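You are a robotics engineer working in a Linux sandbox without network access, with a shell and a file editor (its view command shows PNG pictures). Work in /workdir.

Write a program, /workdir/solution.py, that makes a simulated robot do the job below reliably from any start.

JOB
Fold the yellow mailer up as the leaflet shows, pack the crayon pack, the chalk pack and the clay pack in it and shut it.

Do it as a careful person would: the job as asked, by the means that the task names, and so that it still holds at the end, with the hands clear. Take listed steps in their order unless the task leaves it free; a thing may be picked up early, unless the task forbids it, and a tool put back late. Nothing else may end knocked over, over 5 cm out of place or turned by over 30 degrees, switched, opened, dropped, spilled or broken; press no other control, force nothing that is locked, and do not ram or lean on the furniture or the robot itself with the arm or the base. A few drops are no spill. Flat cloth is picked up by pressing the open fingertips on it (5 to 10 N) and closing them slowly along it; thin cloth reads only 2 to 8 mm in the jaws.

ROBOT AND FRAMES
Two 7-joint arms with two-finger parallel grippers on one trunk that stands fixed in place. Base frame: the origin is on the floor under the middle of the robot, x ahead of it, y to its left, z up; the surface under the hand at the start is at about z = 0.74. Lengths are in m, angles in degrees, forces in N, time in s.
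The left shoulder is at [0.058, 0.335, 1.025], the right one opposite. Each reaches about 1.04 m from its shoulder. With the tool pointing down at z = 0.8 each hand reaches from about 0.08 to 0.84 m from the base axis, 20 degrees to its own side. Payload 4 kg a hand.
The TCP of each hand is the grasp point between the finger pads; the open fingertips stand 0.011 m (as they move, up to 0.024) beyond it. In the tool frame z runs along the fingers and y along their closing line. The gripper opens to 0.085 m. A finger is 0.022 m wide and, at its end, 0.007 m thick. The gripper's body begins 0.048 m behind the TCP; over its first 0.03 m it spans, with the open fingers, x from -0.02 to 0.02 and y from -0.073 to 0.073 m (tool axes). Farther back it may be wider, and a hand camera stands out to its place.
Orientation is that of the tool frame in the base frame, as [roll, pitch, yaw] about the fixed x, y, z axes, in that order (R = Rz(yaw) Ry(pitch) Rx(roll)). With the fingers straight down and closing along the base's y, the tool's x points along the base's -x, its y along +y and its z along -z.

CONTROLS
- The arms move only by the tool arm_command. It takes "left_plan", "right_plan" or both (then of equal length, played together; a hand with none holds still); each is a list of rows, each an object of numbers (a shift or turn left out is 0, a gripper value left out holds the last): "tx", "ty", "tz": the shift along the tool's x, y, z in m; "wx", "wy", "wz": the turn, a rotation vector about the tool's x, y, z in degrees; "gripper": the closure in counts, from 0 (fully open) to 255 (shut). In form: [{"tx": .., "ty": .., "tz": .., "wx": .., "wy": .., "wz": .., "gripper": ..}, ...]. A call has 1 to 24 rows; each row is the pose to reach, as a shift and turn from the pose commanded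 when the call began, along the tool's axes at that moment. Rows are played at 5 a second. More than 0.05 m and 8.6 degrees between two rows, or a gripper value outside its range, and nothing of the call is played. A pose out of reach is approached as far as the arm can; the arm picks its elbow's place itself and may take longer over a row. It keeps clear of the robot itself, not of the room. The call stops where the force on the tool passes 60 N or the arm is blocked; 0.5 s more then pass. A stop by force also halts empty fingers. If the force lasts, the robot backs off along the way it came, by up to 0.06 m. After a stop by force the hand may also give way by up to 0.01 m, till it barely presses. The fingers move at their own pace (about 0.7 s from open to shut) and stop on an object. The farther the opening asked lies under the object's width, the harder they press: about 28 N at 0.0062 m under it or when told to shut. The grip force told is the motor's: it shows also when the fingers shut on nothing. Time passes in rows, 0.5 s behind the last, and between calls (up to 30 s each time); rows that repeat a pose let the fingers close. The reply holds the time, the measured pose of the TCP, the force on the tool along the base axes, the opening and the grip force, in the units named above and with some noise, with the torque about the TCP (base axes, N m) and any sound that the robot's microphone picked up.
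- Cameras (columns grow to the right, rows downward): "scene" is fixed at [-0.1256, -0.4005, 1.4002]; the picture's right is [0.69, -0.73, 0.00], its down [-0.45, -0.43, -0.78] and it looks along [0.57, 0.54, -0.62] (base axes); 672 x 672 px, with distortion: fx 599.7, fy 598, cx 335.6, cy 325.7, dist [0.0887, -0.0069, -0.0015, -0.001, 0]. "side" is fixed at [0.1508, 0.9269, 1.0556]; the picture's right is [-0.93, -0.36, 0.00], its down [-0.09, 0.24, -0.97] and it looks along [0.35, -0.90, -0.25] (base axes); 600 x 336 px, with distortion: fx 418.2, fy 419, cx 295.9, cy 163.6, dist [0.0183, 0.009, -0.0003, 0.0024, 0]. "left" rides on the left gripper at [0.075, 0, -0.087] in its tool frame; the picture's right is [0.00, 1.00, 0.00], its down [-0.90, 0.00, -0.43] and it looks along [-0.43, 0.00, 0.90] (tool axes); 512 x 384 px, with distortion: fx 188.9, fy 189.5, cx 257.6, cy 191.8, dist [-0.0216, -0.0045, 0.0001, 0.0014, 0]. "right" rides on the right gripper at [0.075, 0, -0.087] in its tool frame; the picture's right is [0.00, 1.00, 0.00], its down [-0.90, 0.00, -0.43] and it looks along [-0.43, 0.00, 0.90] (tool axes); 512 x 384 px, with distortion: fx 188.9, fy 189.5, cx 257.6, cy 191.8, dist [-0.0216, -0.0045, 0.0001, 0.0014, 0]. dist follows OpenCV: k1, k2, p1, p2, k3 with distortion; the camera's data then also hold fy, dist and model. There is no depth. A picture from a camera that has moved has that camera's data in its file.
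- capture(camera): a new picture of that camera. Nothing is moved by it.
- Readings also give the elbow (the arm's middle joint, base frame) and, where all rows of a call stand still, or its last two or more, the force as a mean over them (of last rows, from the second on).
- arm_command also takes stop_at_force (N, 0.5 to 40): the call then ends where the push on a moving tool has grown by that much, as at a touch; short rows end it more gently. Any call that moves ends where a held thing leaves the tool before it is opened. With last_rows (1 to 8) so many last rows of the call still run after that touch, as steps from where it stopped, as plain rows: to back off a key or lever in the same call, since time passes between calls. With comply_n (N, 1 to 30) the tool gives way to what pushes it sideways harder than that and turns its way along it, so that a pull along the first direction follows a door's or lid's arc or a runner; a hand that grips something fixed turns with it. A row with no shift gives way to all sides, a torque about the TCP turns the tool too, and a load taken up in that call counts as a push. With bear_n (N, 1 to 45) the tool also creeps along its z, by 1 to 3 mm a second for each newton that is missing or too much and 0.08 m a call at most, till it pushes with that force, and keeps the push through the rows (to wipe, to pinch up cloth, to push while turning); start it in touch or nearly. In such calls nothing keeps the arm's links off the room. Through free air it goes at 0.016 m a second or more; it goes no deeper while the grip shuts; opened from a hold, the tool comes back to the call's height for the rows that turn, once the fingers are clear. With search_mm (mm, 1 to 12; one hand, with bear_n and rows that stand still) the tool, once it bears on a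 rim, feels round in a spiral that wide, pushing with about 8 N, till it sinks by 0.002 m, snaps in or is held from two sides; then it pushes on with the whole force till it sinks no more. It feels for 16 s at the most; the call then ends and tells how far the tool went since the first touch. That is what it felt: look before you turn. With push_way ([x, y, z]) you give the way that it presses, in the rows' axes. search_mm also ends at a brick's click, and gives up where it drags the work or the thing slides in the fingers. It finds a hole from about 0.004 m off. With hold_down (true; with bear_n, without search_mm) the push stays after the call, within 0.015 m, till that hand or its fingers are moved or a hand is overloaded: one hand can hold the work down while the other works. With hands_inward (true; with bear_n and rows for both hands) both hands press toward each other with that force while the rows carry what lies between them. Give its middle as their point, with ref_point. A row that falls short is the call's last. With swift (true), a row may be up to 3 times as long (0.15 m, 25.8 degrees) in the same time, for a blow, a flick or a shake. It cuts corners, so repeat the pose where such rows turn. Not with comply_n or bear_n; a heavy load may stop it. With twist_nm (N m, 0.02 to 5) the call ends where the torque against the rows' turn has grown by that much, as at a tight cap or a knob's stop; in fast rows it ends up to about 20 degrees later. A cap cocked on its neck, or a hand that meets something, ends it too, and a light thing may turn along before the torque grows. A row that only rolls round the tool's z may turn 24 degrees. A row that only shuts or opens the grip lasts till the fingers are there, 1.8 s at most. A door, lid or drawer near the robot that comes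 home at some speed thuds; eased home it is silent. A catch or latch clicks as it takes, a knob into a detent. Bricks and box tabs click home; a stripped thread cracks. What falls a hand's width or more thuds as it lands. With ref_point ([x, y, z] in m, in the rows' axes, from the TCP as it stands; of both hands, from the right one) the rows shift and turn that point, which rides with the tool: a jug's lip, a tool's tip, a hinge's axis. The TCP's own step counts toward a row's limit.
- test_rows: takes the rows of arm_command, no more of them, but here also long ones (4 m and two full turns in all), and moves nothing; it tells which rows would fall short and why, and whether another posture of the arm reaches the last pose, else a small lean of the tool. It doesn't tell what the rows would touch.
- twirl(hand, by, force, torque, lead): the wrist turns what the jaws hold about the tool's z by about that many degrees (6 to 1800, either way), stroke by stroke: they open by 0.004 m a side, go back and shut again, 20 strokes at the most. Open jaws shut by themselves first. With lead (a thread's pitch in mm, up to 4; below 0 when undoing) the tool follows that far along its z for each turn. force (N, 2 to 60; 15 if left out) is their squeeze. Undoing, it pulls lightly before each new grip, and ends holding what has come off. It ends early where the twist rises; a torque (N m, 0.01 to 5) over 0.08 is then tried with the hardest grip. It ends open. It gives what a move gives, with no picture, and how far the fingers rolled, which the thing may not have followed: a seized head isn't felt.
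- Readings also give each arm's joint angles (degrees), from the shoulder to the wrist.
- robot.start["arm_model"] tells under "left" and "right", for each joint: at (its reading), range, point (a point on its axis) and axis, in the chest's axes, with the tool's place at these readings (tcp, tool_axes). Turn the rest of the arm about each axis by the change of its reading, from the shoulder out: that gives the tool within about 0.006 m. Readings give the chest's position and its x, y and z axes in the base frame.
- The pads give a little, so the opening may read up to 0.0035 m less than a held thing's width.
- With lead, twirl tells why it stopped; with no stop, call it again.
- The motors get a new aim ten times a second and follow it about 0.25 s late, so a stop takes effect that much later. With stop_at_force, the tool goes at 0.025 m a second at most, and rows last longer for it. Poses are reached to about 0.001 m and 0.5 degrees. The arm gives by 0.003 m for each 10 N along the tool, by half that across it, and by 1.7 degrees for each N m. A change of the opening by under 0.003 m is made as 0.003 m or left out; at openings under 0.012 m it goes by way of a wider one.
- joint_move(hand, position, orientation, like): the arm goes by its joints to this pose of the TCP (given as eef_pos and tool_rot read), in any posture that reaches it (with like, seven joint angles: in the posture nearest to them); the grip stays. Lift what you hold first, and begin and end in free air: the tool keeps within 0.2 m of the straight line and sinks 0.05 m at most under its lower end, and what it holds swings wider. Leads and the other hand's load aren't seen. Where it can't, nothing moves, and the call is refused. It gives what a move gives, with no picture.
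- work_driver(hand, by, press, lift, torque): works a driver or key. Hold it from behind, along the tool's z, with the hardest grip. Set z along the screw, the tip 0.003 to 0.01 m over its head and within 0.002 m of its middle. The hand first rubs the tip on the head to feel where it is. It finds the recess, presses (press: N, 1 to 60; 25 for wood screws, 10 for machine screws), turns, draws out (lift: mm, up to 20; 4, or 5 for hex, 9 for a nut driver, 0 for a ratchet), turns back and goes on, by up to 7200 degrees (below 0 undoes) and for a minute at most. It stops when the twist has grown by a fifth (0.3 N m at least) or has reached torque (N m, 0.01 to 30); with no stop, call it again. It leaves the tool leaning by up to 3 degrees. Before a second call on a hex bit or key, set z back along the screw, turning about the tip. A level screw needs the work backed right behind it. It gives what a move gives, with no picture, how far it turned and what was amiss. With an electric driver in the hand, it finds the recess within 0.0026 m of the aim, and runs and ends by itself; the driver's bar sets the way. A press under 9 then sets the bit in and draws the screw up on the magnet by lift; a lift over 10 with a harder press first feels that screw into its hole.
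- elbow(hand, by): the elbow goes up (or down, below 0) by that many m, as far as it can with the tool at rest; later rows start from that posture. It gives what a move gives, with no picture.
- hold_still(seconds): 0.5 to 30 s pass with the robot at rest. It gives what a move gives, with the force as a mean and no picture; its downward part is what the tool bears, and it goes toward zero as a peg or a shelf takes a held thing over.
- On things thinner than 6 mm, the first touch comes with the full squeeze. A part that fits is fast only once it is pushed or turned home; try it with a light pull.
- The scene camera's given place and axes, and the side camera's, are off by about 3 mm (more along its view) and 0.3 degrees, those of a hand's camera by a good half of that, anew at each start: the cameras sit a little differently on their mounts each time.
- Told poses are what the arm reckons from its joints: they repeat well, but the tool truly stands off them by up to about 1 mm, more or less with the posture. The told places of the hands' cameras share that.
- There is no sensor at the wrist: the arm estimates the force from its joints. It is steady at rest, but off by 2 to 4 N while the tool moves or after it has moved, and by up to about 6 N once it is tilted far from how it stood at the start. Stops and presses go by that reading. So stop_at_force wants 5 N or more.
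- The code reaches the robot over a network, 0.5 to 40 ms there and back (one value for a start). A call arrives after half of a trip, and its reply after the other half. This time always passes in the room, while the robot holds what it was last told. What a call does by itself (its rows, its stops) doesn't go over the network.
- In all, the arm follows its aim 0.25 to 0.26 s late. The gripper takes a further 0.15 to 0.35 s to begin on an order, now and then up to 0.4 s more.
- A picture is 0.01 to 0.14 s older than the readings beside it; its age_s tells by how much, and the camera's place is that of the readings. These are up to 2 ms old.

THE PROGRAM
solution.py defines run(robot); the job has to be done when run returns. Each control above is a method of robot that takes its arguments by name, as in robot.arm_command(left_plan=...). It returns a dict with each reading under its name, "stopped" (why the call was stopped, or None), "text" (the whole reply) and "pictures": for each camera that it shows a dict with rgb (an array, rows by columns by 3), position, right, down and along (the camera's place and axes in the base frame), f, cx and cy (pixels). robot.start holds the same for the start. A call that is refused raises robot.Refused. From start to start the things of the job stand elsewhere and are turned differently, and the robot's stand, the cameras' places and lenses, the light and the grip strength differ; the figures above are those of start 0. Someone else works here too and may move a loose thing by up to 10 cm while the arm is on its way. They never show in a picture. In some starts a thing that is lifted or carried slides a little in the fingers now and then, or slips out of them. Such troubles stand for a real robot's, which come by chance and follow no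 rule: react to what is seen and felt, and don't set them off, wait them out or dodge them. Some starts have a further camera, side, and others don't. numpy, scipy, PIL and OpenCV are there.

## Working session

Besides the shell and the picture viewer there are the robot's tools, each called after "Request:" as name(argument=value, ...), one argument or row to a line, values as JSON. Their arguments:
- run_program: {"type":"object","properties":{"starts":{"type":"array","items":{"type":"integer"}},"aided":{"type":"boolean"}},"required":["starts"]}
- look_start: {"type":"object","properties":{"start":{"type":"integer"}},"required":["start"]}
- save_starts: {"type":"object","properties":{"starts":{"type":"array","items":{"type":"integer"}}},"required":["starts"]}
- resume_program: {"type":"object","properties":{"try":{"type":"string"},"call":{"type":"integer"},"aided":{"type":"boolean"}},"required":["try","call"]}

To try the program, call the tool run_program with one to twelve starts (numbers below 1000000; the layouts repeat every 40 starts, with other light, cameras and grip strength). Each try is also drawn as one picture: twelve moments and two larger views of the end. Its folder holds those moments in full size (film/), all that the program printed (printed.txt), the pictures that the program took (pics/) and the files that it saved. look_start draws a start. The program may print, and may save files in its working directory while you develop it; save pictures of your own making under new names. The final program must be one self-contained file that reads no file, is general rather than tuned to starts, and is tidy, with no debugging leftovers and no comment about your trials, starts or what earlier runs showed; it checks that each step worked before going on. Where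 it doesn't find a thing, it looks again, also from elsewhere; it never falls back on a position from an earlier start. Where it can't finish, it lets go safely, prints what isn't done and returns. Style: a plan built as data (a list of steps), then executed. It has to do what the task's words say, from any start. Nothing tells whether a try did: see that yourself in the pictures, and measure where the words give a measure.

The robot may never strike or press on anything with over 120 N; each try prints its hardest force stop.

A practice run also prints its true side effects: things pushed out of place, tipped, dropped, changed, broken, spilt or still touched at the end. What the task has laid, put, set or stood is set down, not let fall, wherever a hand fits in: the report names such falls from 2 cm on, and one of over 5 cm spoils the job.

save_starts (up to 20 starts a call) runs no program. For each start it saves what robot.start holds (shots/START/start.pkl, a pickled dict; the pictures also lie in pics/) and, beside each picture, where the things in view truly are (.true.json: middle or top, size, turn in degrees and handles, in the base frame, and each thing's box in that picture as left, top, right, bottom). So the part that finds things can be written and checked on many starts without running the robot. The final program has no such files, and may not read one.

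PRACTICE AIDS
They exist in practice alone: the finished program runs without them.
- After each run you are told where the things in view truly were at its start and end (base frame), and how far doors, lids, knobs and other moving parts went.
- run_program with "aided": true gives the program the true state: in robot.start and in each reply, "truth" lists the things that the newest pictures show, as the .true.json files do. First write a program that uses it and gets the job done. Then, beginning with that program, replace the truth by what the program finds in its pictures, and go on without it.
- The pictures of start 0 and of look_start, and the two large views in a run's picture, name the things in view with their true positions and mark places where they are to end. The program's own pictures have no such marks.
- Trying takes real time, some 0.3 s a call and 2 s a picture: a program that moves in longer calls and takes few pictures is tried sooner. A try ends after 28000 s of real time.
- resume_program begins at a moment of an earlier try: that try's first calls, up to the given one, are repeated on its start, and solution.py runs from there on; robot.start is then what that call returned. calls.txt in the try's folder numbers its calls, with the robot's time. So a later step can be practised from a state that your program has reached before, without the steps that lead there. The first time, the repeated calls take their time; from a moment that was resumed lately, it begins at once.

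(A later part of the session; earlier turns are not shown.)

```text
truly, parts that move: yellow mailer left back ear turns from 90 (shut) to 0 (open) degrees: 0 at the start, -15.1 to 172 on the way, 89.4 at the end; yellow mailer back wall turns from 90 (shut) to 0 (open) degrees: -0 at the start, -0 to 144.6 on the way, 91.3 at the end; yellow mailer left lid wing turns from 90 (shut) to 0 (open) degrees: 0 at the start, 0 to 172 on the way, 93.8 at the end; yellow mailer left outer wall turns from 90 (shut) to 0 (open) degrees: -0 at the start, -0.1 to 90.5 on the way, 89.6 at the end; yellow mailer lid turns from 90 (shut) to 0 (open) degrees: -0 at the start, -13.6 to 91.5 on the way, 91.5 at the end; yellow mailer left wall top turns from 90 (shut) to 0 (open) degrees: -0 at the start, -0 to 109.2 on the way, 94.3 at the end; yellow mailer left inner wall turns from 90 (shut) to 0 (open) degrees: -0 at the start, -0.2 to 109.9 on the way, 85 at the end; yellow mailer tuck flap turns from 90 (shut) to 0 (open) degrees: -0 at the start, -0 to 121.2 on the way, 88.1 at the end
Done: lay the blank straight
Done: crease the right inner wall
Done: crease the left inner wall
Done: crease the tuck flap
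Done: bring the front wall onto the table
Done: crease the front wall
Done: fold the front wall up
Done: bring the tuck flap within reach
Done: fold the back wall up
Done: bring the sides within reach
Done: fold the right front ear in
Done: fold the right back ear in
Done: fold the left front ear in
Done: fold the left back ear in
Done: push the walls upright
Done: roll the right side over
Done: lock the right side
Done: roll the left side over
Done: lock the left side
Done: press the sides' tops flat
Done: turn the wrists back
Done: bring the box near the packs
Done: fold the right wing in
Done: fold the left wing in
Done: pack the crayon pack
Done: push the crayon pack aside
Done: pack the chalk pack
Done: push the chalk pack aside
Done: pack the clay pack
Done: turn the wrists back
Done: fold the tuck flap
Done: shut the lid

start 218: the program ran to its end; ended at 717 s after 485 calls; force stops 0; side effects: none; picture: runs/081_start218/film.png
truly, at the start (base frame, m): yellow mailer middle [0.383, 0.179, 0.741], turned -66.0 degrees; crayon pack middle [0.338, -0.211, 0.753], turned -80.0 degrees; yellow mailer inside top [0.387, 0.181, 0.743], turned -66.0 degrees; chalk pack middle [0.417, -0.203, 0.753], turned -89.0 degrees; clay pack middle [0.497, -0.195, 0.753], turned -81.0 degrees; yellow mailer lid middle [0.525, 0.242, 0.741], turned to -0.0 degrees (shut 90.0, open 0.0); yellow mailer back wall middle [0.455, 0.211, 0.741], turned to -0.0 degrees (shut 90.0, open 0.0); art goods tray middle [0.417, -0.203, 0.747], turned -84.0 degrees; yellow mailer right lid wing middle [0.567, 0.147, 0.741], turned to 0.0 degrees (shut 90.0, open 0.0); yellow mailer tuck flap middle [0.592, 0.271, 0.741], turned to -0.0 degrees (shut 90.0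, open 0.0); yellow mailer left lid wing middle [0.484, 0.337, 0.741], turned to 0.0 degrees (shut 90.0, open 0.0); yellow mailer right back ear middle [0.498, 0.109, 0.741], turned to 0.0 degrees (shut 90.0, open 0.0); green plug middle [0.527, -0.377, 0.746], turned -90.0 degrees; yellow mailer left back ear middle [0.409, 0.312, 0.741], turned to 0.0 degrees (shut 90.0, open 0.0); green plug middle [0.527, -0.403, 0.746], turned -90.0 degrees; yellow mailer right outer wall middle [0.432, 0.067, 0.741], turned to -0.0 degrees (shut 90.0, open 0.0)
truly, at the end (base frame, m): yellow mailer middle [0.465, 0.133, 0.741], turned -94.0 degrees; crayon pack middle [0.471, 0.181, 0.751], turned -4.0 degrees; yellow mailer inside top [0.469, 0.133, 0.743], turned -94.0 degrees; chalk pack middle [0.464, 0.082, 0.751], turned -4.0 degrees; clay pack middle [0.468, 0.133, 0.751], turned -5.0 degrees; yellow mailer left wall top middle [0.472, 0.223, 0.8], turned to 94.5 degrees (shut 90.0, open 0.0); yellow mailer right wall top middle [0.458, 0.043, 0.8], turned to 94.0 degrees (shut 90.0, open 0.0); yellow mailer left lid wing middle [0.473, 0.213, 0.777], turned to 93.6 degrees (shut 90.0, open 0.0); yellow mailer right lid wing middle [0.46, 0.052, 0.777], turned to 93.2 degrees (shut 90.0, open 0.0); yellow mailer left outer wall middle [0.472, 0.226, 0.771], turned to 89.6 degrees (shut 90.0, open 0.0); yellow mailer left front ear middle [0.444, 0.225, 0.77], turned to 89.4 degrees (shut 90.0, open 0.0); yellow mailer left inner wall middle [0.472, 0.219, 0.771], turned to 84.8 degrees (shut 90.0, open 0.0); yellow mailer right outer wall middle [0.458, 0.04, 0.771], turned to 89.6 degrees (shut 90.0, open 0.0); yellow mailer right front ear middle [0.43, 0.045, 0.77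], turned to 89.4 degrees (shut 90.0, open 0.0); yellow mailer right inner wall middle [0.458, 0.047, 0.771], turned to 85.3 degrees (shut 90.0, open 0.0); yellow mailer left back ear middle [0.499, 0.221, 0.769], turned to 89.4 degrees (shut 90.0, open 0.0)
truly, parts that move: yellow mailer lid turns from 90 (shut) to 0 (open) degrees: -0 at the start, -13.1 to 91.5 on the way, 91.5 at the end; yellow mailer back wall turns from 90 (shut) to 0 (open) degrees: -0 at the start, -0 to 144.8 on the way, 91.3 at the end; yellow mailer right lid wing turns from 90 (shut) to 0 (open) degrees: 0 at the start, 0 to 172 on the way, 93.2 at the end; yellow mailer tuck flap turns from 90 (shut) to 0 (open) degrees: -0 at the start, -0 to 124.9 on the way, 88.1 at the end; yellow mailer left lid wing turns from 90 (shut) to 0 (open) degrees: 0 at the start, 0 to 172 on the way, 93.6 at the end; yellow mailer right back ear turns from 90 (shut) to 0 (open) degrees: 0 at the start, -15.6 to 172 on the way, 89.4 at the end; yellow mailer left back ear turns from 90 (shut) to 0 (open) degrees: 0 at the start, -15.5 to 172 on the way, 89.4 at the end; yellow mailer right outer wall turns from 90 (shut) to 0 (open) degrees: -0 at the start, -0.1 to 95.6 on the way, 89.6 at the end
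Done: lay the blank straight
Done: crease the right inner wall
Done: crease the left inner wall
Done: crease the tuck flap
Done: bring the front wall onto the table
Done: crease the front wall
Done: fold the front wall up
Done: bring the tuck flap within reach
Done: fold the back wall up
Done: bring the sides within reach
Done: fold the right front ear in
Done: fold the right back ear in
Done: fold the left front ear in
Done: fold the left back ear in
Done: push the walls upright
Done: roll the right side over
Done: lock the right side
Done: roll the left side over
Done: lock the left side
Done: press the sides' tops flat
Done: turn the wrists back
Done: bring the box near the packs
Done: fold the right wing in
Done: fold the left wing in
Done: pack the crayon pack
Done: push the crayon pack aside
Done: pack the chalk pack
Done: push the chalk pack aside
Done: pack the clay pack
Done: turn the wrists back
Done: fold the tuck flap
Done: shut the lid

start 219: the program ran to its end; ended at 726 s after 470 calls; force stops 0; side effects: none; picture: runs/081_start219/film.png
truly, at the start (base frame, m): yellow mailer middle [0.371, 0.165, 0.741], turned -75.0 degrees; crayon pack middle [0.342, -0.138, 0.753], turned -94.0 degrees; yellow mailer inside top [0.374, 0.166, 0.743], turned -75.0 degrees; chalk pack middle [0.421, -0.149, 0.753], turned -103.0 degrees; clay pack middle [0.5, -0.161, 0.753], turned -95.0 degrees; art goods tray middle [0.421, -0.149, 0.747], turned -98.0 degrees; yellow mailer lid middle [0.52, 0.206, 0.741], turned to -0.0 degrees (shut 90.0, open 0.0); yellow mailer back wall middle [0.446, 0.186, 0.741], turned to -0.0 degrees (shut 90.0, open 0.0); yellow mailer left lid wing middle [0.493, 0.306, 0.741], turned to 0.0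 degrees (shut 90.0, open 0.0); yellow mailer tuck flap middle [0.591, 0.226, 0.741], turned to -0.0 degrees (shut 90.0, open 0.0); yellow mailer left back ear middle [0.415, 0.292, 0.741], turned to 0.0 degrees (shut 90.0, open 0.0); yellow mailer right inner wall middle [0.421, -0.016, 0.741], turned to -0.0 degrees (shut 90.0, open 0.0); green plug middle [0.527, -0.327, 0.746], turned -90.0 degrees; yellow mailer right lid wing middle [0.548, 0.106, 0.741], turned to 0.0 degrees (shut 90.0, open 0.0); yellow mailer right back ear middle [0.474, 0.078, 0.741], turned to 0.0 degrees (shut 90.0, open 0.0); green plug middle [0.527, -0.353, 0.746], turned -90.0 degrees
truly, at the end (base frame, m): yellow mailer middle [0.462, 0.132, 0.741], turned -94.0 degrees; crayon pack middle [0.467, 0.178, 0.751], turned -4.0 degrees; yellow mailer inside top [0.466, 0.131, 0.743], turned -94.0 degrees; chalk pack middle [0.461, 0.081, 0.751], turned -5.0 degrees; clay pack middle [0.465, 0.13, 0.751], turned -5.0 degrees; yellow mailer left wall top middle [0.469, 0.222, 0.8], turned to 94.4 degrees (shut 90.0, open 0.0); yellow mailer right wall top middle [0.456, 0.042, 0.8], turned to 94.1 degrees (shut 90.0, open 0.0); yellow mailer left lid wing middle [0.469, 0.212, 0.777], turned to 93.6 degrees (shut 90.0, open 0.0); yellow mailer right lid wing middle [0.458, 0.051, 0.777], turned to 93.0 degrees (shut 90.0, open 0.0); yellow mailer left outer wall middle [0.469, 0.225, 0.771], turned to 89.6 degrees (shut 90.0, open 0.0); yellow mailer right outer wall middle [0.456, 0.038, 0.771], turned to 89.5 degrees (shut 90.0, open 0.0); yellow mailer right front ear middle [0.428, 0.044, 0.77], turned to 89.4 degrees (shut 90.0, open 0.0); yellow mailer left inner wall middle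 [0.468, 0.218, 0.771], turned to 84.9 degrees (shut 90.0, open 0.0); yellow mailer left front ear middle [0.441, 0.224, 0.77], turned to 89.4 degrees (shut 90.0, open 0.0); yellow mailer right inner wall middle [0.456, 0.045, 0.771], turned to 85.2 degrees (shut 90.0, open 0.0); yellow mailer left back ear middle [0.496, 0.22, 0.769], turned to 89.4 degrees (shut 90.0, open 0.0)
truly, parts that move: yellow mailer lid turns from 90 (shut) to 0 (open) degrees: -0 at the start, -12.4 to 91.5 on the way, 91.5 at the end; yellow mailer back wall turns from 90 (shut) to 0 (open) degrees: -0 at the start, -0 to 145.1 on the way, 91.3 at the end; yellow mailer left lid wing turns from 90 (shut) to 0 (open) degrees: 0 at the start, 0 to 172 on the way, 93.6 at the end; yellow mailer tuck flap turns from 90 (shut) to 0 (open) degrees: -0 at the start, -0 to 120.4 on the way, 88.1 at the end; yellow mailer left back ear turns from 90 (shut) to 0 (open) degrees: 0 at the start, -16.6 to 172 on the way, 89.4 at the end; yellow mailer right inner wall turns from 90 (shut) to 0 (open) degrees: -0 at the start, -19 to 109.2 on the way, 85.2 at the end; yellow mailer right lid wing turns from 90 (shut) to 0 (open) degrees: 0 at the start, 0 to 172 on the way, 93 at the end; yellow mailer right back ear turns from 90 (shut) to 0 (open) degrees: 0 at the start, -16.7 to 172 on the way, 89.4 at the end
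Done: lay the blank straight
Done: crease the right inner wall
Done: crease the left inner wall
Done: crease the tuck flap
Done: bring the front wall onto the table
Done: crease the front wall
Done: fold the front wall up
Done: bring the tuck flap within reach
Done: fold the back wall up
Done: bring the sides within reach
Done: fold the right front ear in
Done: fold the right back ear in
Done: fold the left front ear in
Done: fold the left back ear in
Done: push the walls upright
Done: roll the right side over
Done: lock the right side
Done: roll the left side over
Done: lock the left side
Done: press the sides' tops flat
Done: turn the wrists back
Done: bring the box near the packs
Done: fold the right wing in
Done: fold the left wing in
Done: pack the crayon pack
Done: push the crayon pack aside
Done: pack the chalk pack
Done: push the chalk pack aside
Done: pack the clay pack
Done: turn the wrists back
Done: fold the tuck flap
Done: shut the lid

start 220: the program ran to its end; ended at 756 s after 485 calls; force stops 0; side effects: none; picture: runs/081_start220/film.png
truly, at the start (base frame, m): yellow mailer middle [0.314, 0.201, 0.741], turned -69.0 degrees; crayon pack middle [0.298, -0.111, 0.753], turned -82.0 degrees; yellow mailer inside top [0.318, 0.203, 0.743], turned -69.0 degrees; chalk pack middle [0.378, -0.104, 0.753], turned -91.0 degrees; clay pack middle [0.458, -0.098, 0.753], turned -83.0 degrees; yellow mailer tuck flap middle [0.527, 0.284, 0.741], turned to -0.0 degrees (shut 90.0, open 0.0); yellow mailer left lid wing middle [0.421, 0.354, 0.741], turned to 0.0 degrees (shut 90.0, open 0.0); yellow mailer lid middle [0.459, 0.258, 0.741], turned to -0.0 degrees (shut 90.0, open 0.0); mailer leaflet middle [0.719, 0.238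, 0.873], turned -77.0 degrees; yellow mailer left back ear middle [0.346, 0.333, 0.741], turned to 0.0 degrees (shut 90.0, open 0.0); yellow mailer back wall middle [0.388, 0.23, 0.741], turned to -0.0 degrees (shut 90.0, open 0.0); green plug middle [0.477, -0.277, 0.746], turned -90.0 degrees; yellow mailer right lid wing middle [0.497, 0.162, 0.741], turned to 0.0 degrees (shut 90.0, open 0.0); green plug middle [0.477, -0.303, 0.746], turned -90.0 degrees; green lead middle [0.591, -0.29, 0.743]; art goods tray middle [0.378, -0.104, 0.747], turned -86.0 degrees
truly, at the end (base frame, m): yellow mailer middle [0.466, 0.132, 0.741], turned -95.0 degrees; crayon pack middle [0.472, 0.181, 0.751], turned -10.0 degrees; yellow mailer inside top [0.47, 0.132, 0.743], turned -95.0 degrees; chalk pack middle [0.46, 0.083, 0.751], turned -6.0 degrees; clay pack middle [0.464, 0.132, 0.751], turned -6.0 degrees; yellow mailer left wall top middle [0.474, 0.222, 0.8], turned to 94.4 degrees (shut 90.0, open 0.0); yellow mailer right wall top middle [0.458, 0.042, 0.8], turned to 94.0 degrees (shut 90.0, open 0.0); yellow mailer left lid wing middle [0.475, 0.213, 0.777], turned to 93.5 degrees (shut 90.0, open 0.0); yellow mailer right lid wing middle [0.46, 0.052, 0.777], turned to 93.1 degrees (shut 90.0, open 0.0); yellow mailer left outer wall middle [0.475, 0.225, 0.771], turned to 89.6 degrees (shut 90.0, open 0.0); yellow mailer left front ear middle [0.446, 0.225, 0.77], turned to 89.4 degrees (shut 90.0, open 0.0); yellow mailer right outer wall middle [0.458, 0.039, 0.771], turned to 89.6 degrees (shut 90.0, open 0.0); yellow mailer left inner wall middle [0.474, 0.218, 0.771], turned to 84.9 degrees (shut 90.0, open 0.0); yellow mailer right front ear middle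 [0.43, 0.045, 0.77], turned to 89.4 degrees (shut 90.0, open 0.0); yellow mailer right inner wall middle [0.458, 0.046, 0.771], turned to 85.3 degrees (shut 90.0, open 0.0); yellow mailer left back ear middle [0.501, 0.22, 0.769], turned to 89.4 degrees (shut 90.0, open 0.0)
truly, parts that move: yellow mailer tuck flap turns from 90 (shut) to 0 (open) degrees: -0 at the start, -0 to 118.7 on the way, 88.1 at the end; yellow mailer left lid wing turns from 90 (shut) to 0 (open) degrees: 0 at the start, 0 to 172 on the way, 93.5 at the end; yellow mailer lid turns from 90 (shut) to 0 (open) degrees: -0 at the start, -11.4 to 91.5 on the way, 91.5 at the end; yellow mailer left back ear turns from 90 (shut) to 0 (open) degrees: 0 at the start, -15.6 to 172 on the way, 89.4 at the end; yellow mailer back wall turns from 90 (shut) to 0 (open) degrees: -0 at the start, -0 to 144.9 on the way, 91.3 at the end; yellow mailer right lid wing turns from 90 (shut) to 0 (open) degrees: 0 at the start, 0 to 172 on the way, 93.1 at the end; yellow mailer right inner wall turns from 90 (shut) to 0 (open) degrees: -0 at the start, -7.1 to 109.7 on the way, 85.3 at the end; yellow mailer right wall top turns from 90 (shut) to 0 (open) degrees: -0 at the start, -0 to 113.1 on the way, 94 at the end
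Done: lay the blank straight
Done: crease the right inner wall
Done: crease the left inner wall
Done: crease the tuck flap
Done: bring the front wall onto the table
Done: crease the front wall
Done: fold the front wall up
Done: bring the tuck flap within reach
Done: fold the back wall up
Done: bring the sides within reach
Done: fold the right front ear in
Done: fold the right back ear in
Done: fold the left front ear in
Done: fold the left back ear in
Done: push the walls upright
Done: roll the right side over
Done: lock the right side
Done: roll the left side over
Done: lock the left side
Done: press the sides' tops flat
Done: turn the wrists back
Done: bring the box near the packs
Done: fold the right wing in
Done: fold the left wing in
Done: pack the crayon pack
Done: push the crayon pack aside
Done: pack the chalk pack
Done: push the chalk pack aside
Done: pack the clay pack
Done: turn the wrists back
Done: fold the tuck flap
Done: shut the lid

start 221: the program ran to its end; ended at 774 s after 498 calls; force stops 0; side effects: none; picture: runs/081_start221/film.png
truly, at the start (base frame, m): yellow mailer middle [0.352, 0.188, 0.741], turned -73.0 degrees; crayon pack middle [0.359, -0.193, 0.753], turned -65.0 degrees; yellow mailer inside top [0.356, 0.189, 0.743], turned -73.0 degrees; chalk pack middle [0.433, -0.164, 0.753], turned -74.0 degrees; clay pack middle [0.508, -0.136, 0.753], turned -66.0 degrees; yellow mailer right lid wing middle [0.531, 0.134, 0.741], turned to 0.0 degrees (shut 90.0, open 0.0); yellow mailer lid middle [0.501, 0.233, 0.741], turned to -0.0 degrees (shut 90.0, open 0.0); yellow mailer back wall middle [0.427, 0.21, 0.741], turned to -0.0 degrees (shut 90.0, open 0.0); yellow mailer right back ear middle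 [0.458, 0.104, 0.741], turned to 0.0 degrees (shut 90.0, open 0.0); yellow mailer tuck flap middle [0.571, 0.254, 0.741], turned to -0.0 degrees (shut 90.0, open 0.0); yellow mailer left lid wing middle [0.471, 0.332, 0.741], turned to 0.0 degrees (shut 90.0, open 0.0); mailer leaflet middle [0.763, 0.21, 0.873], turned -77.0 degrees; yellow mailer right outer wall middle [0.388, 0.07, 0.741], turned to -0.0 degrees (shut 90.0, open 0.0); yellow mailer right wall top middle [0.397, 0.039, 0.741], turned to -0.0 degrees (shut 90.0, open 0.0); yellow mailer left back ear middle [0.394, 0.316, 0.741], turned to 0.0 degrees (shut 90.0, open 0.0); yellow mailer right inner wall middle [0.406, 0.008, 0.741], turned to -0.0 degrees (shut 90.0, open 0.0)
truly, at the end (base frame, m): yellow mailer middle [0.463, 0.132, 0.741], turned -95.0 degrees; crayon pack middle [0.473, 0.178, 0.751], turned -11.0 degrees; yellow mailer inside top [0.467, 0.131, 0.743], turned -95.0 degrees; chalk pack middle [0.465, 0.082, 0.751], turned -4.0 degrees; clay pack middle [0.468, 0.131, 0.751], turned -6.0 degrees; yellow mailer left wall top middle [0.471, 0.222, 0.8], turned to 94.4 degrees (shut 90.0, open 0.0); yellow mailer right wall top middle [0.454, 0.042, 0.8], turned to 93.9 degrees (shut 90.0, open 0.0); yellow mailer left lid wing middle [0.471, 0.212, 0.777], turned to 93.7 degrees (shut 90.0, open 0.0); yellow mailer right lid wing middle [0.457, 0.051, 0.777], turned to 93.3 degrees (shut 90.0, open 0.0); yellow mailer left outer wall middle [0.471, 0.225, 0.771], turned to 89.6 degrees (shut 90.0, open 0.0); yellow mailer right outer wall middle [0.454, 0.039, 0.771], turned to 89.6 degrees (shut 90.0, open 0.0); yellow mailer left front ear middle [0.443, 0.224, 0.77],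 turned to 89.4 degrees (shut 90.0, open 0.0); yellow mailer left inner wall middle [0.47, 0.218, 0.771], turned to 84.8 degrees (shut 90.0, open 0.0); yellow mailer right front ear middle [0.426, 0.045, 0.77], turned to 89.4 degrees (shut 90.0, open 0.0); yellow mailer right inner wall middle [0.455, 0.046, 0.771], turned to 85.4 degrees (shut 90.0, open 0.0); yellow mailer left back ear middle [0.498, 0.219, 0.769], turned to 89.4 degrees (shut 90.0, open 0.0)
truly, parts that move: yellow mailer right lid wing turns from 90 (shut) to 0 (open) degrees: 0 at the start, 0 to 172 on the way, 93.3 at the end; yellow mailer lid turns from 90 (shut) to 0 (open) degrees: -0 at the start, -12.2 to 91.5 on the way, 91.5 at the end; yellow mailer back wall turns from 90 (shut) to 0 (open) degrees: -0 at the start, -0 to 144.8 on the way, 91.3 at the end; yellow mailer right back ear turns from 90 (shut) to 0 (open) degrees: 0 at the start, -16 to 172 on the way, 89.4 at the end; yellow mailer tuck flap turns from 90 (shut) to 0 (open) degrees: -0 at the start, -0 to 123.9 on the way, 88.1 at the end; yellow mailer left lid wing turns from 90 (shut) to 0 (open) degrees: 0 at the start, 0 to 172 on the way, 93.7 at the end; yellow mailer right outer wall turns from 90 (shut) to 0 (open) degrees: -0 at the start, -0.1 to 96 on the way, 89.6 at the end; yellow mailer right wall top turns from 90 (shut) to 0 (open) degrees: -0 at the start, -0 to 105.4 on the way, 93.9 at the end
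Done: lay the blank straight
Done: crease the right inner wall
Done: crease the left inner wall
Done: crease the tuck flap
Done: bring the front wall onto the table
Done: crease the front wall
Done: fold the front wall up
Done: bring the tuck flap within reach
Done: fold the back wall up
Done: bring the sides within reach
Done: fold the right front ear in
Done: fold the right back ear in
Done: fold the left front ear in
Done: fold the left back ear in
Done: push the walls upright
Done: roll the right side over
Done: lock the right side
Done: roll the left side over
Done: lock the left side
Done: press the sides' tops flat
Done: turn the wrists back
Done: bring the box near the packs
Done: fold the right wing in
Done: fold the left wing in
Done: pack the crayon pack
Done: push the crayon pack aside
Done: pack the chalk pack
Done: push the chalk pack aside
Done: pack the clay pack
Done: turn the wrists back
Done: fold the tuck flap
Done: shut the lid

start 222: the program ran to its end; ended at 627 s after 404 calls; force stops 0; side effects: none; picture: runs/081_start222/film.png
truly, at the start (base frame, m): yellow mailer middle [0.34, 0.169, 0.741], turned -105.0 degrees; crayon pack middle [0.317, -0.165, 0.753], turned -71.0 degrees; yellow mailer inside top [0.344, 0.168, 0.743], turned -105.0 degrees; chalk pack middle [0.395, -0.144, 0.753], turned -80.0 degrees; clay pack middle [0.472, -0.123, 0.753], turned -72.0 degrees; art goods tray middle [0.395, -0.144, 0.747], turned -75.0 degrees; yellow mailer back wall middle [0.416, 0.148, 0.741], turned to -0.0 degrees (shut 90.0, open 0.0); yellow mailer lid middle [0.49, 0.128, 0.741], turned to -0.0 degrees (shut 90.0, open 0.0); green plug middle [0.477, -0.327, 0.746], turned -90.0 degrees; yellow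 mailer left back ear middle [0.444, 0.256, 0.741], turned to 0.0 degrees (shut 90.0, open 0.0); yellow mailer left lid wing middle [0.518, 0.228, 0.741], turned to 0.0 degrees (shut 90.0, open 0.0); yellow mailer right lid wing middle [0.462, 0.028, 0.741], turned to 0.0 degrees (shut 90.0, open 0.0); yellow mailer right back ear middle [0.385, 0.042, 0.741], turned to 0.0 degrees (shut 90.0, open 0.0); green plug middle [0.477, -0.353, 0.746], turned -90.0 degrees; green lead middle [0.591, -0.34, 0.743]; yellow mailer tuck flap middle [0.561, 0.108, 0.741], turned to -0.0 degrees (shut 90.0, open 0.0)
truly, at the end (base frame, m): yellow mailer middle [0.442, 0.22, 0.741], turned -96.0 degrees; crayon pack middle [0.317, -0.165, 0.753], turned -71.0 degrees; yellow mailer inside top [0.446, 0.22, 0.743], turned -96.0 degrees; chalk pack middle [0.395, -0.144, 0.753], turned -80.0 degrees; clay pack middle [0.472, -0.123, 0.753], turned -72.0 degrees; yellow mailer tuck flap middle [0.535, 0.21, 0.914], turned to 20.2 degrees (shut 90.0, open 0.0); yellow mailer right lid wing middle [0.51, 0.108, 0.843], turned to 0.6 degrees (shut 90.0, open 0.0); yellow mailer left lid wing middle [0.534, 0.314, 0.843], turned to 0.1 degrees (shut 90.0, open 0.0); yellow mailer lid middle [0.522, 0.211, 0.843], turned to -0.0 degrees (shut 90.0, open 0.0); yellow mailer right inner wall middle [0.428, 0.091, 0.783], turned to 29.5 degrees (shut 90.0, open 0.0); yellow mailer right front ear middle [0.397, 0.136, 0.774], turned to 92.9 degrees (shut 90.0, open 0.0); yellow mailer left front ear middle [0.417, 0.313, 0.774], turned to 89.8 degrees (shut 90.0, open 0.0); yellow mailer right back ear middle [0.469, 0.128, 0.775], turned to 93.0 degrees (shut 90.0, open 0.0); yellow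 mailer left back ear middle [0.489, 0.305, 0.775], turned to 89.5 degrees (shut 90.0, open 0.0); yellow mailer right wall top middle [0.426, 0.071, 0.758], turned to 89.2 degrees (shut 90.0, open 0.0); yellow mailer left inner wall middle [0.463, 0.404, 0.754], turned to 22.6 degrees (shut 90.0, open 0.0)
truly, parts that move: yellow mailer back wall turns from 90 (shut) to 0 (open) degrees: -0 at the start, -0 to 144.6 on the way, 90.1 at the end; yellow mailer lid turns from 90 (shut) to 0 (open) degrees: -0 at the start, -0 to 14.2 on the way, -0 at the end; yellow mailer left back ear turns from 90 (shut) to 0 (open) degrees: 0 at the start, -14.9 to 172 on the way, 89.5 at the end; yellow mailer left lid wing turns from 90 (shut) to 0 (open) degrees: 0 at the start, 0 to 0.1 on the way, 0.1 at the end; yellow mailer right lid wing turns from 90 (shut) to 0 (open) degrees: 0 at the start, -1.5 to 2.5 on the way, 0.6 at the end; yellow mailer right back ear turns from 90 (shut) to 0 (open) degrees: 0 at the start, -15 to 172 on the way, 93 at the end; yellow mailer tuck flap turns from 90 (shut) to 0 (open) degrees: -0 at the start, -0 to 45.6 on the way, 20.2 at the end; yellow mailer left wall top turns from 90 (shut) to 0 (open) degrees: -0 at the start, -0 to 11.5 on the way, 0.6 at the end
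Done: lay the blank straight
Done: crease the right inner wall
Done: crease the left inner wall
Done: crease the tuck flap
Done: bring the front wall onto the table
Done: crease the front wall
Done: fold the front wall up
Done: bring the tuck flap within reach
Done: fold the back wall up
Done: bring the sides within reach
Done: fold the right front ear in
Done: fold the right back ear in
Done: fold the left front ear in
Done: fold the left back ear in
Done: push the walls upright
Done: roll the right side over
Stopped: 'lock the right side' didn't work in 5 attempts. Not done: lock the right side; roll the left side over; lock the left side; press the sides' tops flat; turn the wrists back; bring the box near the packs; fold the right wing in; fold the left wing in; pack the crayon pack; push the crayon pack aside; pack the chalk pack; push the chalk pack aside; pack the clay pack; turn the wrists back; fold the tuck flap; shut the lid.

start 223: the program ran to its end; ended at 718 s after 467 calls; force stops 0; side effects: none; picture: runs/081_start223/film.png
truly, at the start (base frame, m): yellow mailer middle [0.41, 0.211, 0.741], turned -84.0 degrees; crayon pack middle [0.393, -0.105, 0.753], turned -77.0 degrees; yellow mailer inside top [0.414, 0.212, 0.743], turned -84.0 degrees; chalk pack middle [0.473, -0.093, 0.753], turned -86.0 degrees; clay pack middle [0.552, -0.081, 0.753], turned -78.0 degrees; yellow mailer back wall middle [0.488, 0.219, 0.741], turned to -0.0 degrees (shut 90.0, open 0.0); yellow mailer left back ear middle [0.476, 0.329, 0.741], turned to 0.0 degrees (shut 90.0, open 0.0); yellow mailer lid middle [0.565, 0.226, 0.741], turned to -0.0 degrees (shut 90.0, open 0.0); yellow mailer left lid wing middle [0.555, 0.329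, 0.741], turned to 0.0 degrees (shut 90.0, open 0.0); yellow mailer left outer wall middle [0.398, 0.334, 0.741], turned to -0.0 degrees (shut 90.0, open 0.0); art goods tray middle [0.473, -0.093, 0.747], turned -81.0 degrees; yellow mailer right back ear middle [0.497, 0.108, 0.741], turned to 0.0 degrees (shut 90.0, open 0.0); yellow mailer left wall top middle [0.395, 0.366, 0.741], turned to -0.0 degrees (shut 90.0, open 0.0); yellow mailer tuck flap middle [0.638, 0.233, 0.741], turned to -0.0 degrees (shut 90.0, open 0.0); yellow mailer front wall middle [0.332, 0.204, 0.741], turned to 0.0 degrees (shut 90.0, open 0.0); yellow mailer right lid wing middle [0.575, 0.123, 0.741], turned to 0.0 degrees (shut 90.0, open 0.0)
truly, at the end (base frame, m): yellow mailer middle [0.475, 0.151, 0.741], turned -95.0 degrees; crayon pack middle [0.481, 0.198, 0.751], turned -9.0 degrees; yellow mailer inside top [0.479, 0.15, 0.743], turned -95.0 degrees; chalk pack middle [0.476, 0.101, 0.751], turned -5.0 degrees; clay pack middle [0.478, 0.15, 0.751], turned -6.0 degrees; yellow mailer left wall top middle [0.484, 0.24, 0.8], turned to 94.2 degrees (shut 90.0, open 0.0); yellow mailer right wall top middle [0.467, 0.061, 0.8], turned to 94.1 degrees (shut 90.0, open 0.0); yellow mailer left lid wing middle [0.484, 0.231, 0.777], turned to 93.7 degrees (shut 90.0, open 0.0); yellow mailer right lid wing middle [0.469, 0.07, 0.777], turned to 93.0 degrees (shut 90.0, open 0.0); yellow mailer left outer wall middle [0.484, 0.244, 0.771], turned to 89.6 degrees (shut 90.0, open 0.0); yellow mailer left front ear middle [0.456, 0.243, 0.77], turned to 89.4 degrees (shut 90.0, open 0.0); yellow mailer right outer wall middle [0.467, 0.058, 0.771], turned to 89.6 degrees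 (shut 90.0, open 0.0); yellow mailer left inner wall middle [0.483, 0.237, 0.771], turned to 85.0 degrees (shut 90.0, open 0.0); yellow mailer right front ear middle [0.439, 0.064, 0.77], turned to 89.4 degrees (shut 90.0, open 0.0); yellow mailer right inner wall middle [0.467, 0.065, 0.771], turned to 85.2 degrees (shut 90.0, open 0.0); yellow mailer left back ear middle [0.511, 0.238, 0.769], turned to 89.4 degrees (shut 90.0, open 0.0)
truly, parts that move: yellow mailer back wall turns from 90 (shut) to 0 (open) degrees: -0 at the start, -0 to 144.6 on the way, 91.3 at the end; yellow mailer left back ear turns from 90 (shut) to 0 (open) degrees: 0 at the start, -15.1 to 172 on the way, 89.4 at the end; yellow mailer lid turns from 90 (shut) to 0 (open) degrees: -0 at the start, -12 to 91.5 on the way, 91.5 at the end; yellow mailer left lid wing turns from 90 (shut) to 0 (open) degrees: 0 at the start, 0 to 172 on the way, 93.7 at the end; yellow mailer left outer wall turns from 90 (shut) to 0 (open) degrees: -0 at the start, -0.1 to 90.4 on the way, 89.6 at the end; yellow mailer right back ear turns from 90 (shut) to 0 (open) degrees: 0 at the start, -15.2 to 172 on the way, 89.4 at the end; yellow mailer left wall top turns from 90 (shut) to 0 (open) degrees: -0 at the start, -0 to 109.4 on the way, 94.2 at the end; yellow mailer tuck flap turns from 90 (shut) to 0 (open) degrees: -0 at the start, -0 to 117.9 on the way, 88.1 at the end
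Done: lay the blank straight
Done: crease the right inner wall
Done: crease the left inner wall
Done: crease the tuck flap
Done: bring the front wall onto the table
Done: crease the front wall
Done: fold the front wall up
Done: bring the tuck flap within reach
Done: fold the back wall up
Done: bring the sides within reach
Done: fold the right front ear in
Done: fold the right back ear in
Done: fold the left front ear in
Done: fold the left back ear in
Done: push the walls upright
Done: roll the right side over
Done: lock the right side
Done: roll the left side over
Done: lock the left side
Done: press the sides' tops flat
Done: turn the wrists back
Done: bring the box near the packs
Done: fold the right wing in
Done: fold the left wing in
Done: pack the crayon pack
Done: push the crayon pack aside
Done: pack the chalk pack
Done: push the chalk pack aside
Done: pack the clay pack
Done: turn the wrists back
Done: fold the tuck flap
Done: shut the lid

start 232: the program ran to its end; ended at 710 s after 474 calls; force stops 0; side effects: none; picture: runs/081_start232/film.png
truly, at the start (base frame, m): yellow mailer middle [0.321, 0.157, 0.741], turned -91.0 degrees; crayon pack middle [0.309, -0.165, 0.753], turned -81.0 degrees; yellow mailer inside top [0.325, 0.157, 0.743], turned -91.0 degrees; chalk pack middle [0.389, -0.158, 0.753], turned -90.0 degrees; clay pack middle [0.469, -0.151, 0.753], turned -82.0 degrees; yellow mailer lid middle [0.476, 0.155, 0.741], turned to -0.0 degrees (shut 90.0, open 0.0); yellow mailer tuck flap middle [0.549, 0.153, 0.741], turned to -0.0 degrees (shut 90.0, open 0.0); yellow mailer left lid wing middle [0.478, 0.258, 0.741], turned to 0.0 degrees (shut 90.0, open 0.0); mailer leaflet middle [0.728, 0.193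, 0.873], turned -102.0 degrees; green plug middle [0.477, -0.327, 0.746], turned -90.0 degrees; yellow mailer back wall middle [0.399, 0.156, 0.741], turned to -0.0 degrees (shut 90.0, open 0.0); green plug middle [0.477, -0.353, 0.746], turned -90.0 degrees; yellow mailer left back ear middle [0.399, 0.267, 0.741], turned to 0.0 degrees (shut 90.0, open 0.0); art goods tray middle [0.389, -0.158, 0.747], turned -85.0 degrees; yellow mailer right lid wing middle [0.474, 0.051, 0.741], turned to 0.0 degrees (shut 90.0, open 0.0); green lead middle [0.591, -0.34, 0.743]
truly, at the end (base frame, m): yellow mailer middle [0.464, 0.132, 0.741], turned -95.0 degrees; crayon pack middle [0.473, 0.179, 0.751], turned -6.0 degrees; yellow mailer inside top [0.468, 0.132, 0.743], turned -95.0 degrees; chalk pack middle [0.462, 0.081, 0.751], turned -4.0 degrees; clay pack middle [0.466, 0.131, 0.751], turned -6.0 degrees; yellow mailer right wall top middle [0.456, 0.043, 0.8], turned to 94.1 degrees (shut 90.0, open 0.0); yellow mailer left wall top middle [0.471, 0.222, 0.8], turned to 94.2 degrees (shut 90.0, open 0.0); yellow mailer right lid wing middle [0.459, 0.052, 0.777], turned to 93.2 degrees (shut 90.0, open 0.0); yellow mailer left lid wing middle [0.471, 0.213, 0.777], turned to 93.6 degrees (shut 90.0, open 0.0); yellow mailer right outer wall middle [0.456, 0.039, 0.771], turned to 89.6 degrees (shut 90.0, open 0.0); yellow mailer left outer wall middle [0.471, 0.226, 0.771], turned to 89.6 degrees (shut 90.0, open 0.0); yellow mailer right front ear middle [0.428, 0.045, 0.77], turned to 89.4 degrees (shut 90.0, open 0.0); yellow mailer right inner wall middle [0.457, 0.046, 0.771], turned to 85.2 degrees (shut 90.0, open 0.0); yellow mailer left front ear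 middle [0.443, 0.225, 0.77], turned to 89.4 degrees (shut 90.0, open 0.0); yellow mailer left inner wall middle [0.47, 0.219, 0.771], turned to 85.1 degrees (shut 90.0, open 0.0); yellow mailer right back ear middle [0.483, 0.04, 0.769], turned to 89.4 degrees (shut 90.0, open 0.0)
truly, parts that move: yellow mailer lid turns from 90 (shut) to 0 (open) degrees: -0 at the start, -12 to 91.5 on the way, 91.5 at the end; yellow mailer tuck flap turns from 90 (shut) to 0 (open) degrees: -0 at the start, -0 to 122.4 on the way, 88.1 at the end; yellow mailer left lid wing turns from 90 (shut) to 0 (open) degrees: 0 at the start, 0 to 172 on the way, 93.6 at the end; yellow mailer back wall turns from 90 (shut) to 0 (open) degrees: -0 at the start, -0 to 144.6 on the way, 91.3 at the end; yellow mailer left back ear turns from 90 (shut) to 0 (open) degrees: 0 at the start, -15.1 to 172 on the way, 89.4 at the end; yellow mailer right lid wing turns from 90 (shut) to 0 (open) degrees: 0 at the start, 0 to 172 on the way, 93.2 at the end; yellow mailer left wall top turns from 90 (shut) to 0 (open) degrees: -0 at the start, -0 to 109.9 on the way, 94.2 at the end; yellow mailer left outer wall turns from 90 (shut) to 0 (open) degrees: -0 at the start, -0.1 to 90.4 on the way, 89.6 at the end
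Done: lay the blank straight
Done: crease the right inner wall
Done: crease the left inner wall
Done: crease the tuck flap
Done: bring the front wall onto the table
Done: crease the front wall
Done: fold the front wall up
Done: bring the tuck flap within reach
Done: fold the back wall up
Done: bring the sides within reach
Done: fold the right front ear in
Done: fold the right back ear in
Done: fold the left front ear in
Done: fold the left back ear in
Done: push the walls upright
Done: roll the right side over
Done: lock the right side
Done: roll the left side over
Done: lock the left side
Done: press the sides' tops flat
Done: turn the wrists back
Done: bring the box near the packs
Done: fold the right wing in
Done: fold the left wing in
Done: pack the crayon pack
Done: push the crayon pack aside
Done: pack the chalk pack
Done: push the chalk pack aside
Done: pack the clay pack
Done: turn the wrists back
Done: fold the tuck flap
Done: shut the lid
```

```bash
cd /workdir && ls runs/081_start222 && cat runs/081_start222/printed.txt && ls runs/081_start222/pics | head -100 && wc -l runs/081_start222/calls.txt && diff solution.py solution_081.py && echo same
```

```text
calls.txt
film
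film.png
pics
printed.txt
solution.py
Done: lay the blank straight
Done: crease the right inner wall
Done: crease the left inner wall
Done: crease the tuck flap
Done: bring the front wall onto the table
Done: crease the front wall
Done: fold the front wall up
Done: bring the tuck flap within reach
Done: fold the back wall up
Done: bring the sides within reach
Done: fold the right front ear in
Done: fold the right back ear in
Done: fold the left front ear in
Done: fold the left back ear in
Done: push the walls upright
Done: roll the right side over
Stopped: 'lock the right side' didn't work in 5 attempts. Not done: lock the right side; roll the left side over; lock the left side; press the sides' tops flat; turn the wrists back; bring the box near the packs; fold the right wing in; fold the left wing in; pack the crayon pack; push the crayon pack aside; pack the chalk pack; push the chalk pack aside; pack the clay pack; turn the wrists back; fold the tuck flap; shut the lid.
000_left.json
000_left.png
000_right.json
000_right.png
000_scene.json
000_scene.png
000_side.json
000_side.png
005_left.json
005_left.png
006_right.json
006_right.png
008_left.json
008_left.png
009_right.json
009_right.png
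013_left.json
013_left.png
014_right.json
014_right.png
019_left.json
019_left.png
020_right.json
020_right.png
029_left.json
029_left.png
030_right.json
030_right.png
053_left.json
053_left.png
054_right.json
054_right.png
079_left.json
079_left.png
080_right.json
080_right.png
106_left.json
106_left.png
107_right.json
107_right.png
115_left.json
115_left.png
116_right.json
116_right.png
142_left.json
142_left.png
143_right.json
143_right.png
157_left.json
157_left.png
158_right.json
158_right.png
166_left.json
166_left.png
167_right.json
167_right.png
189_left.json
189_left.png
190_right.json
190_right.png
198_left.json
198_left.png
199_right.json
199_right.png
211_left.json
211_left.png
212_right.json
212_right.png
225_left.json
225_left.png
226_right.json
226_right.png
239_left.json
239_left.png
240_right.json
240_right.png
253_left.json
253_left.png
254_right.json
254_right.png
270_left.json
270_left.png
271_right.json
271_right.png
285_left.json
285_left.png
286_right.json
286_right.png
316_left.json
316_left.png
317_right.json
317_right.png
326_left.json
326_left.png
327_right.json
327_right.png
356_left.json
356_left.png
357_right.json
357_right.png
404 runs/081_start222/calls.txt
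same
```

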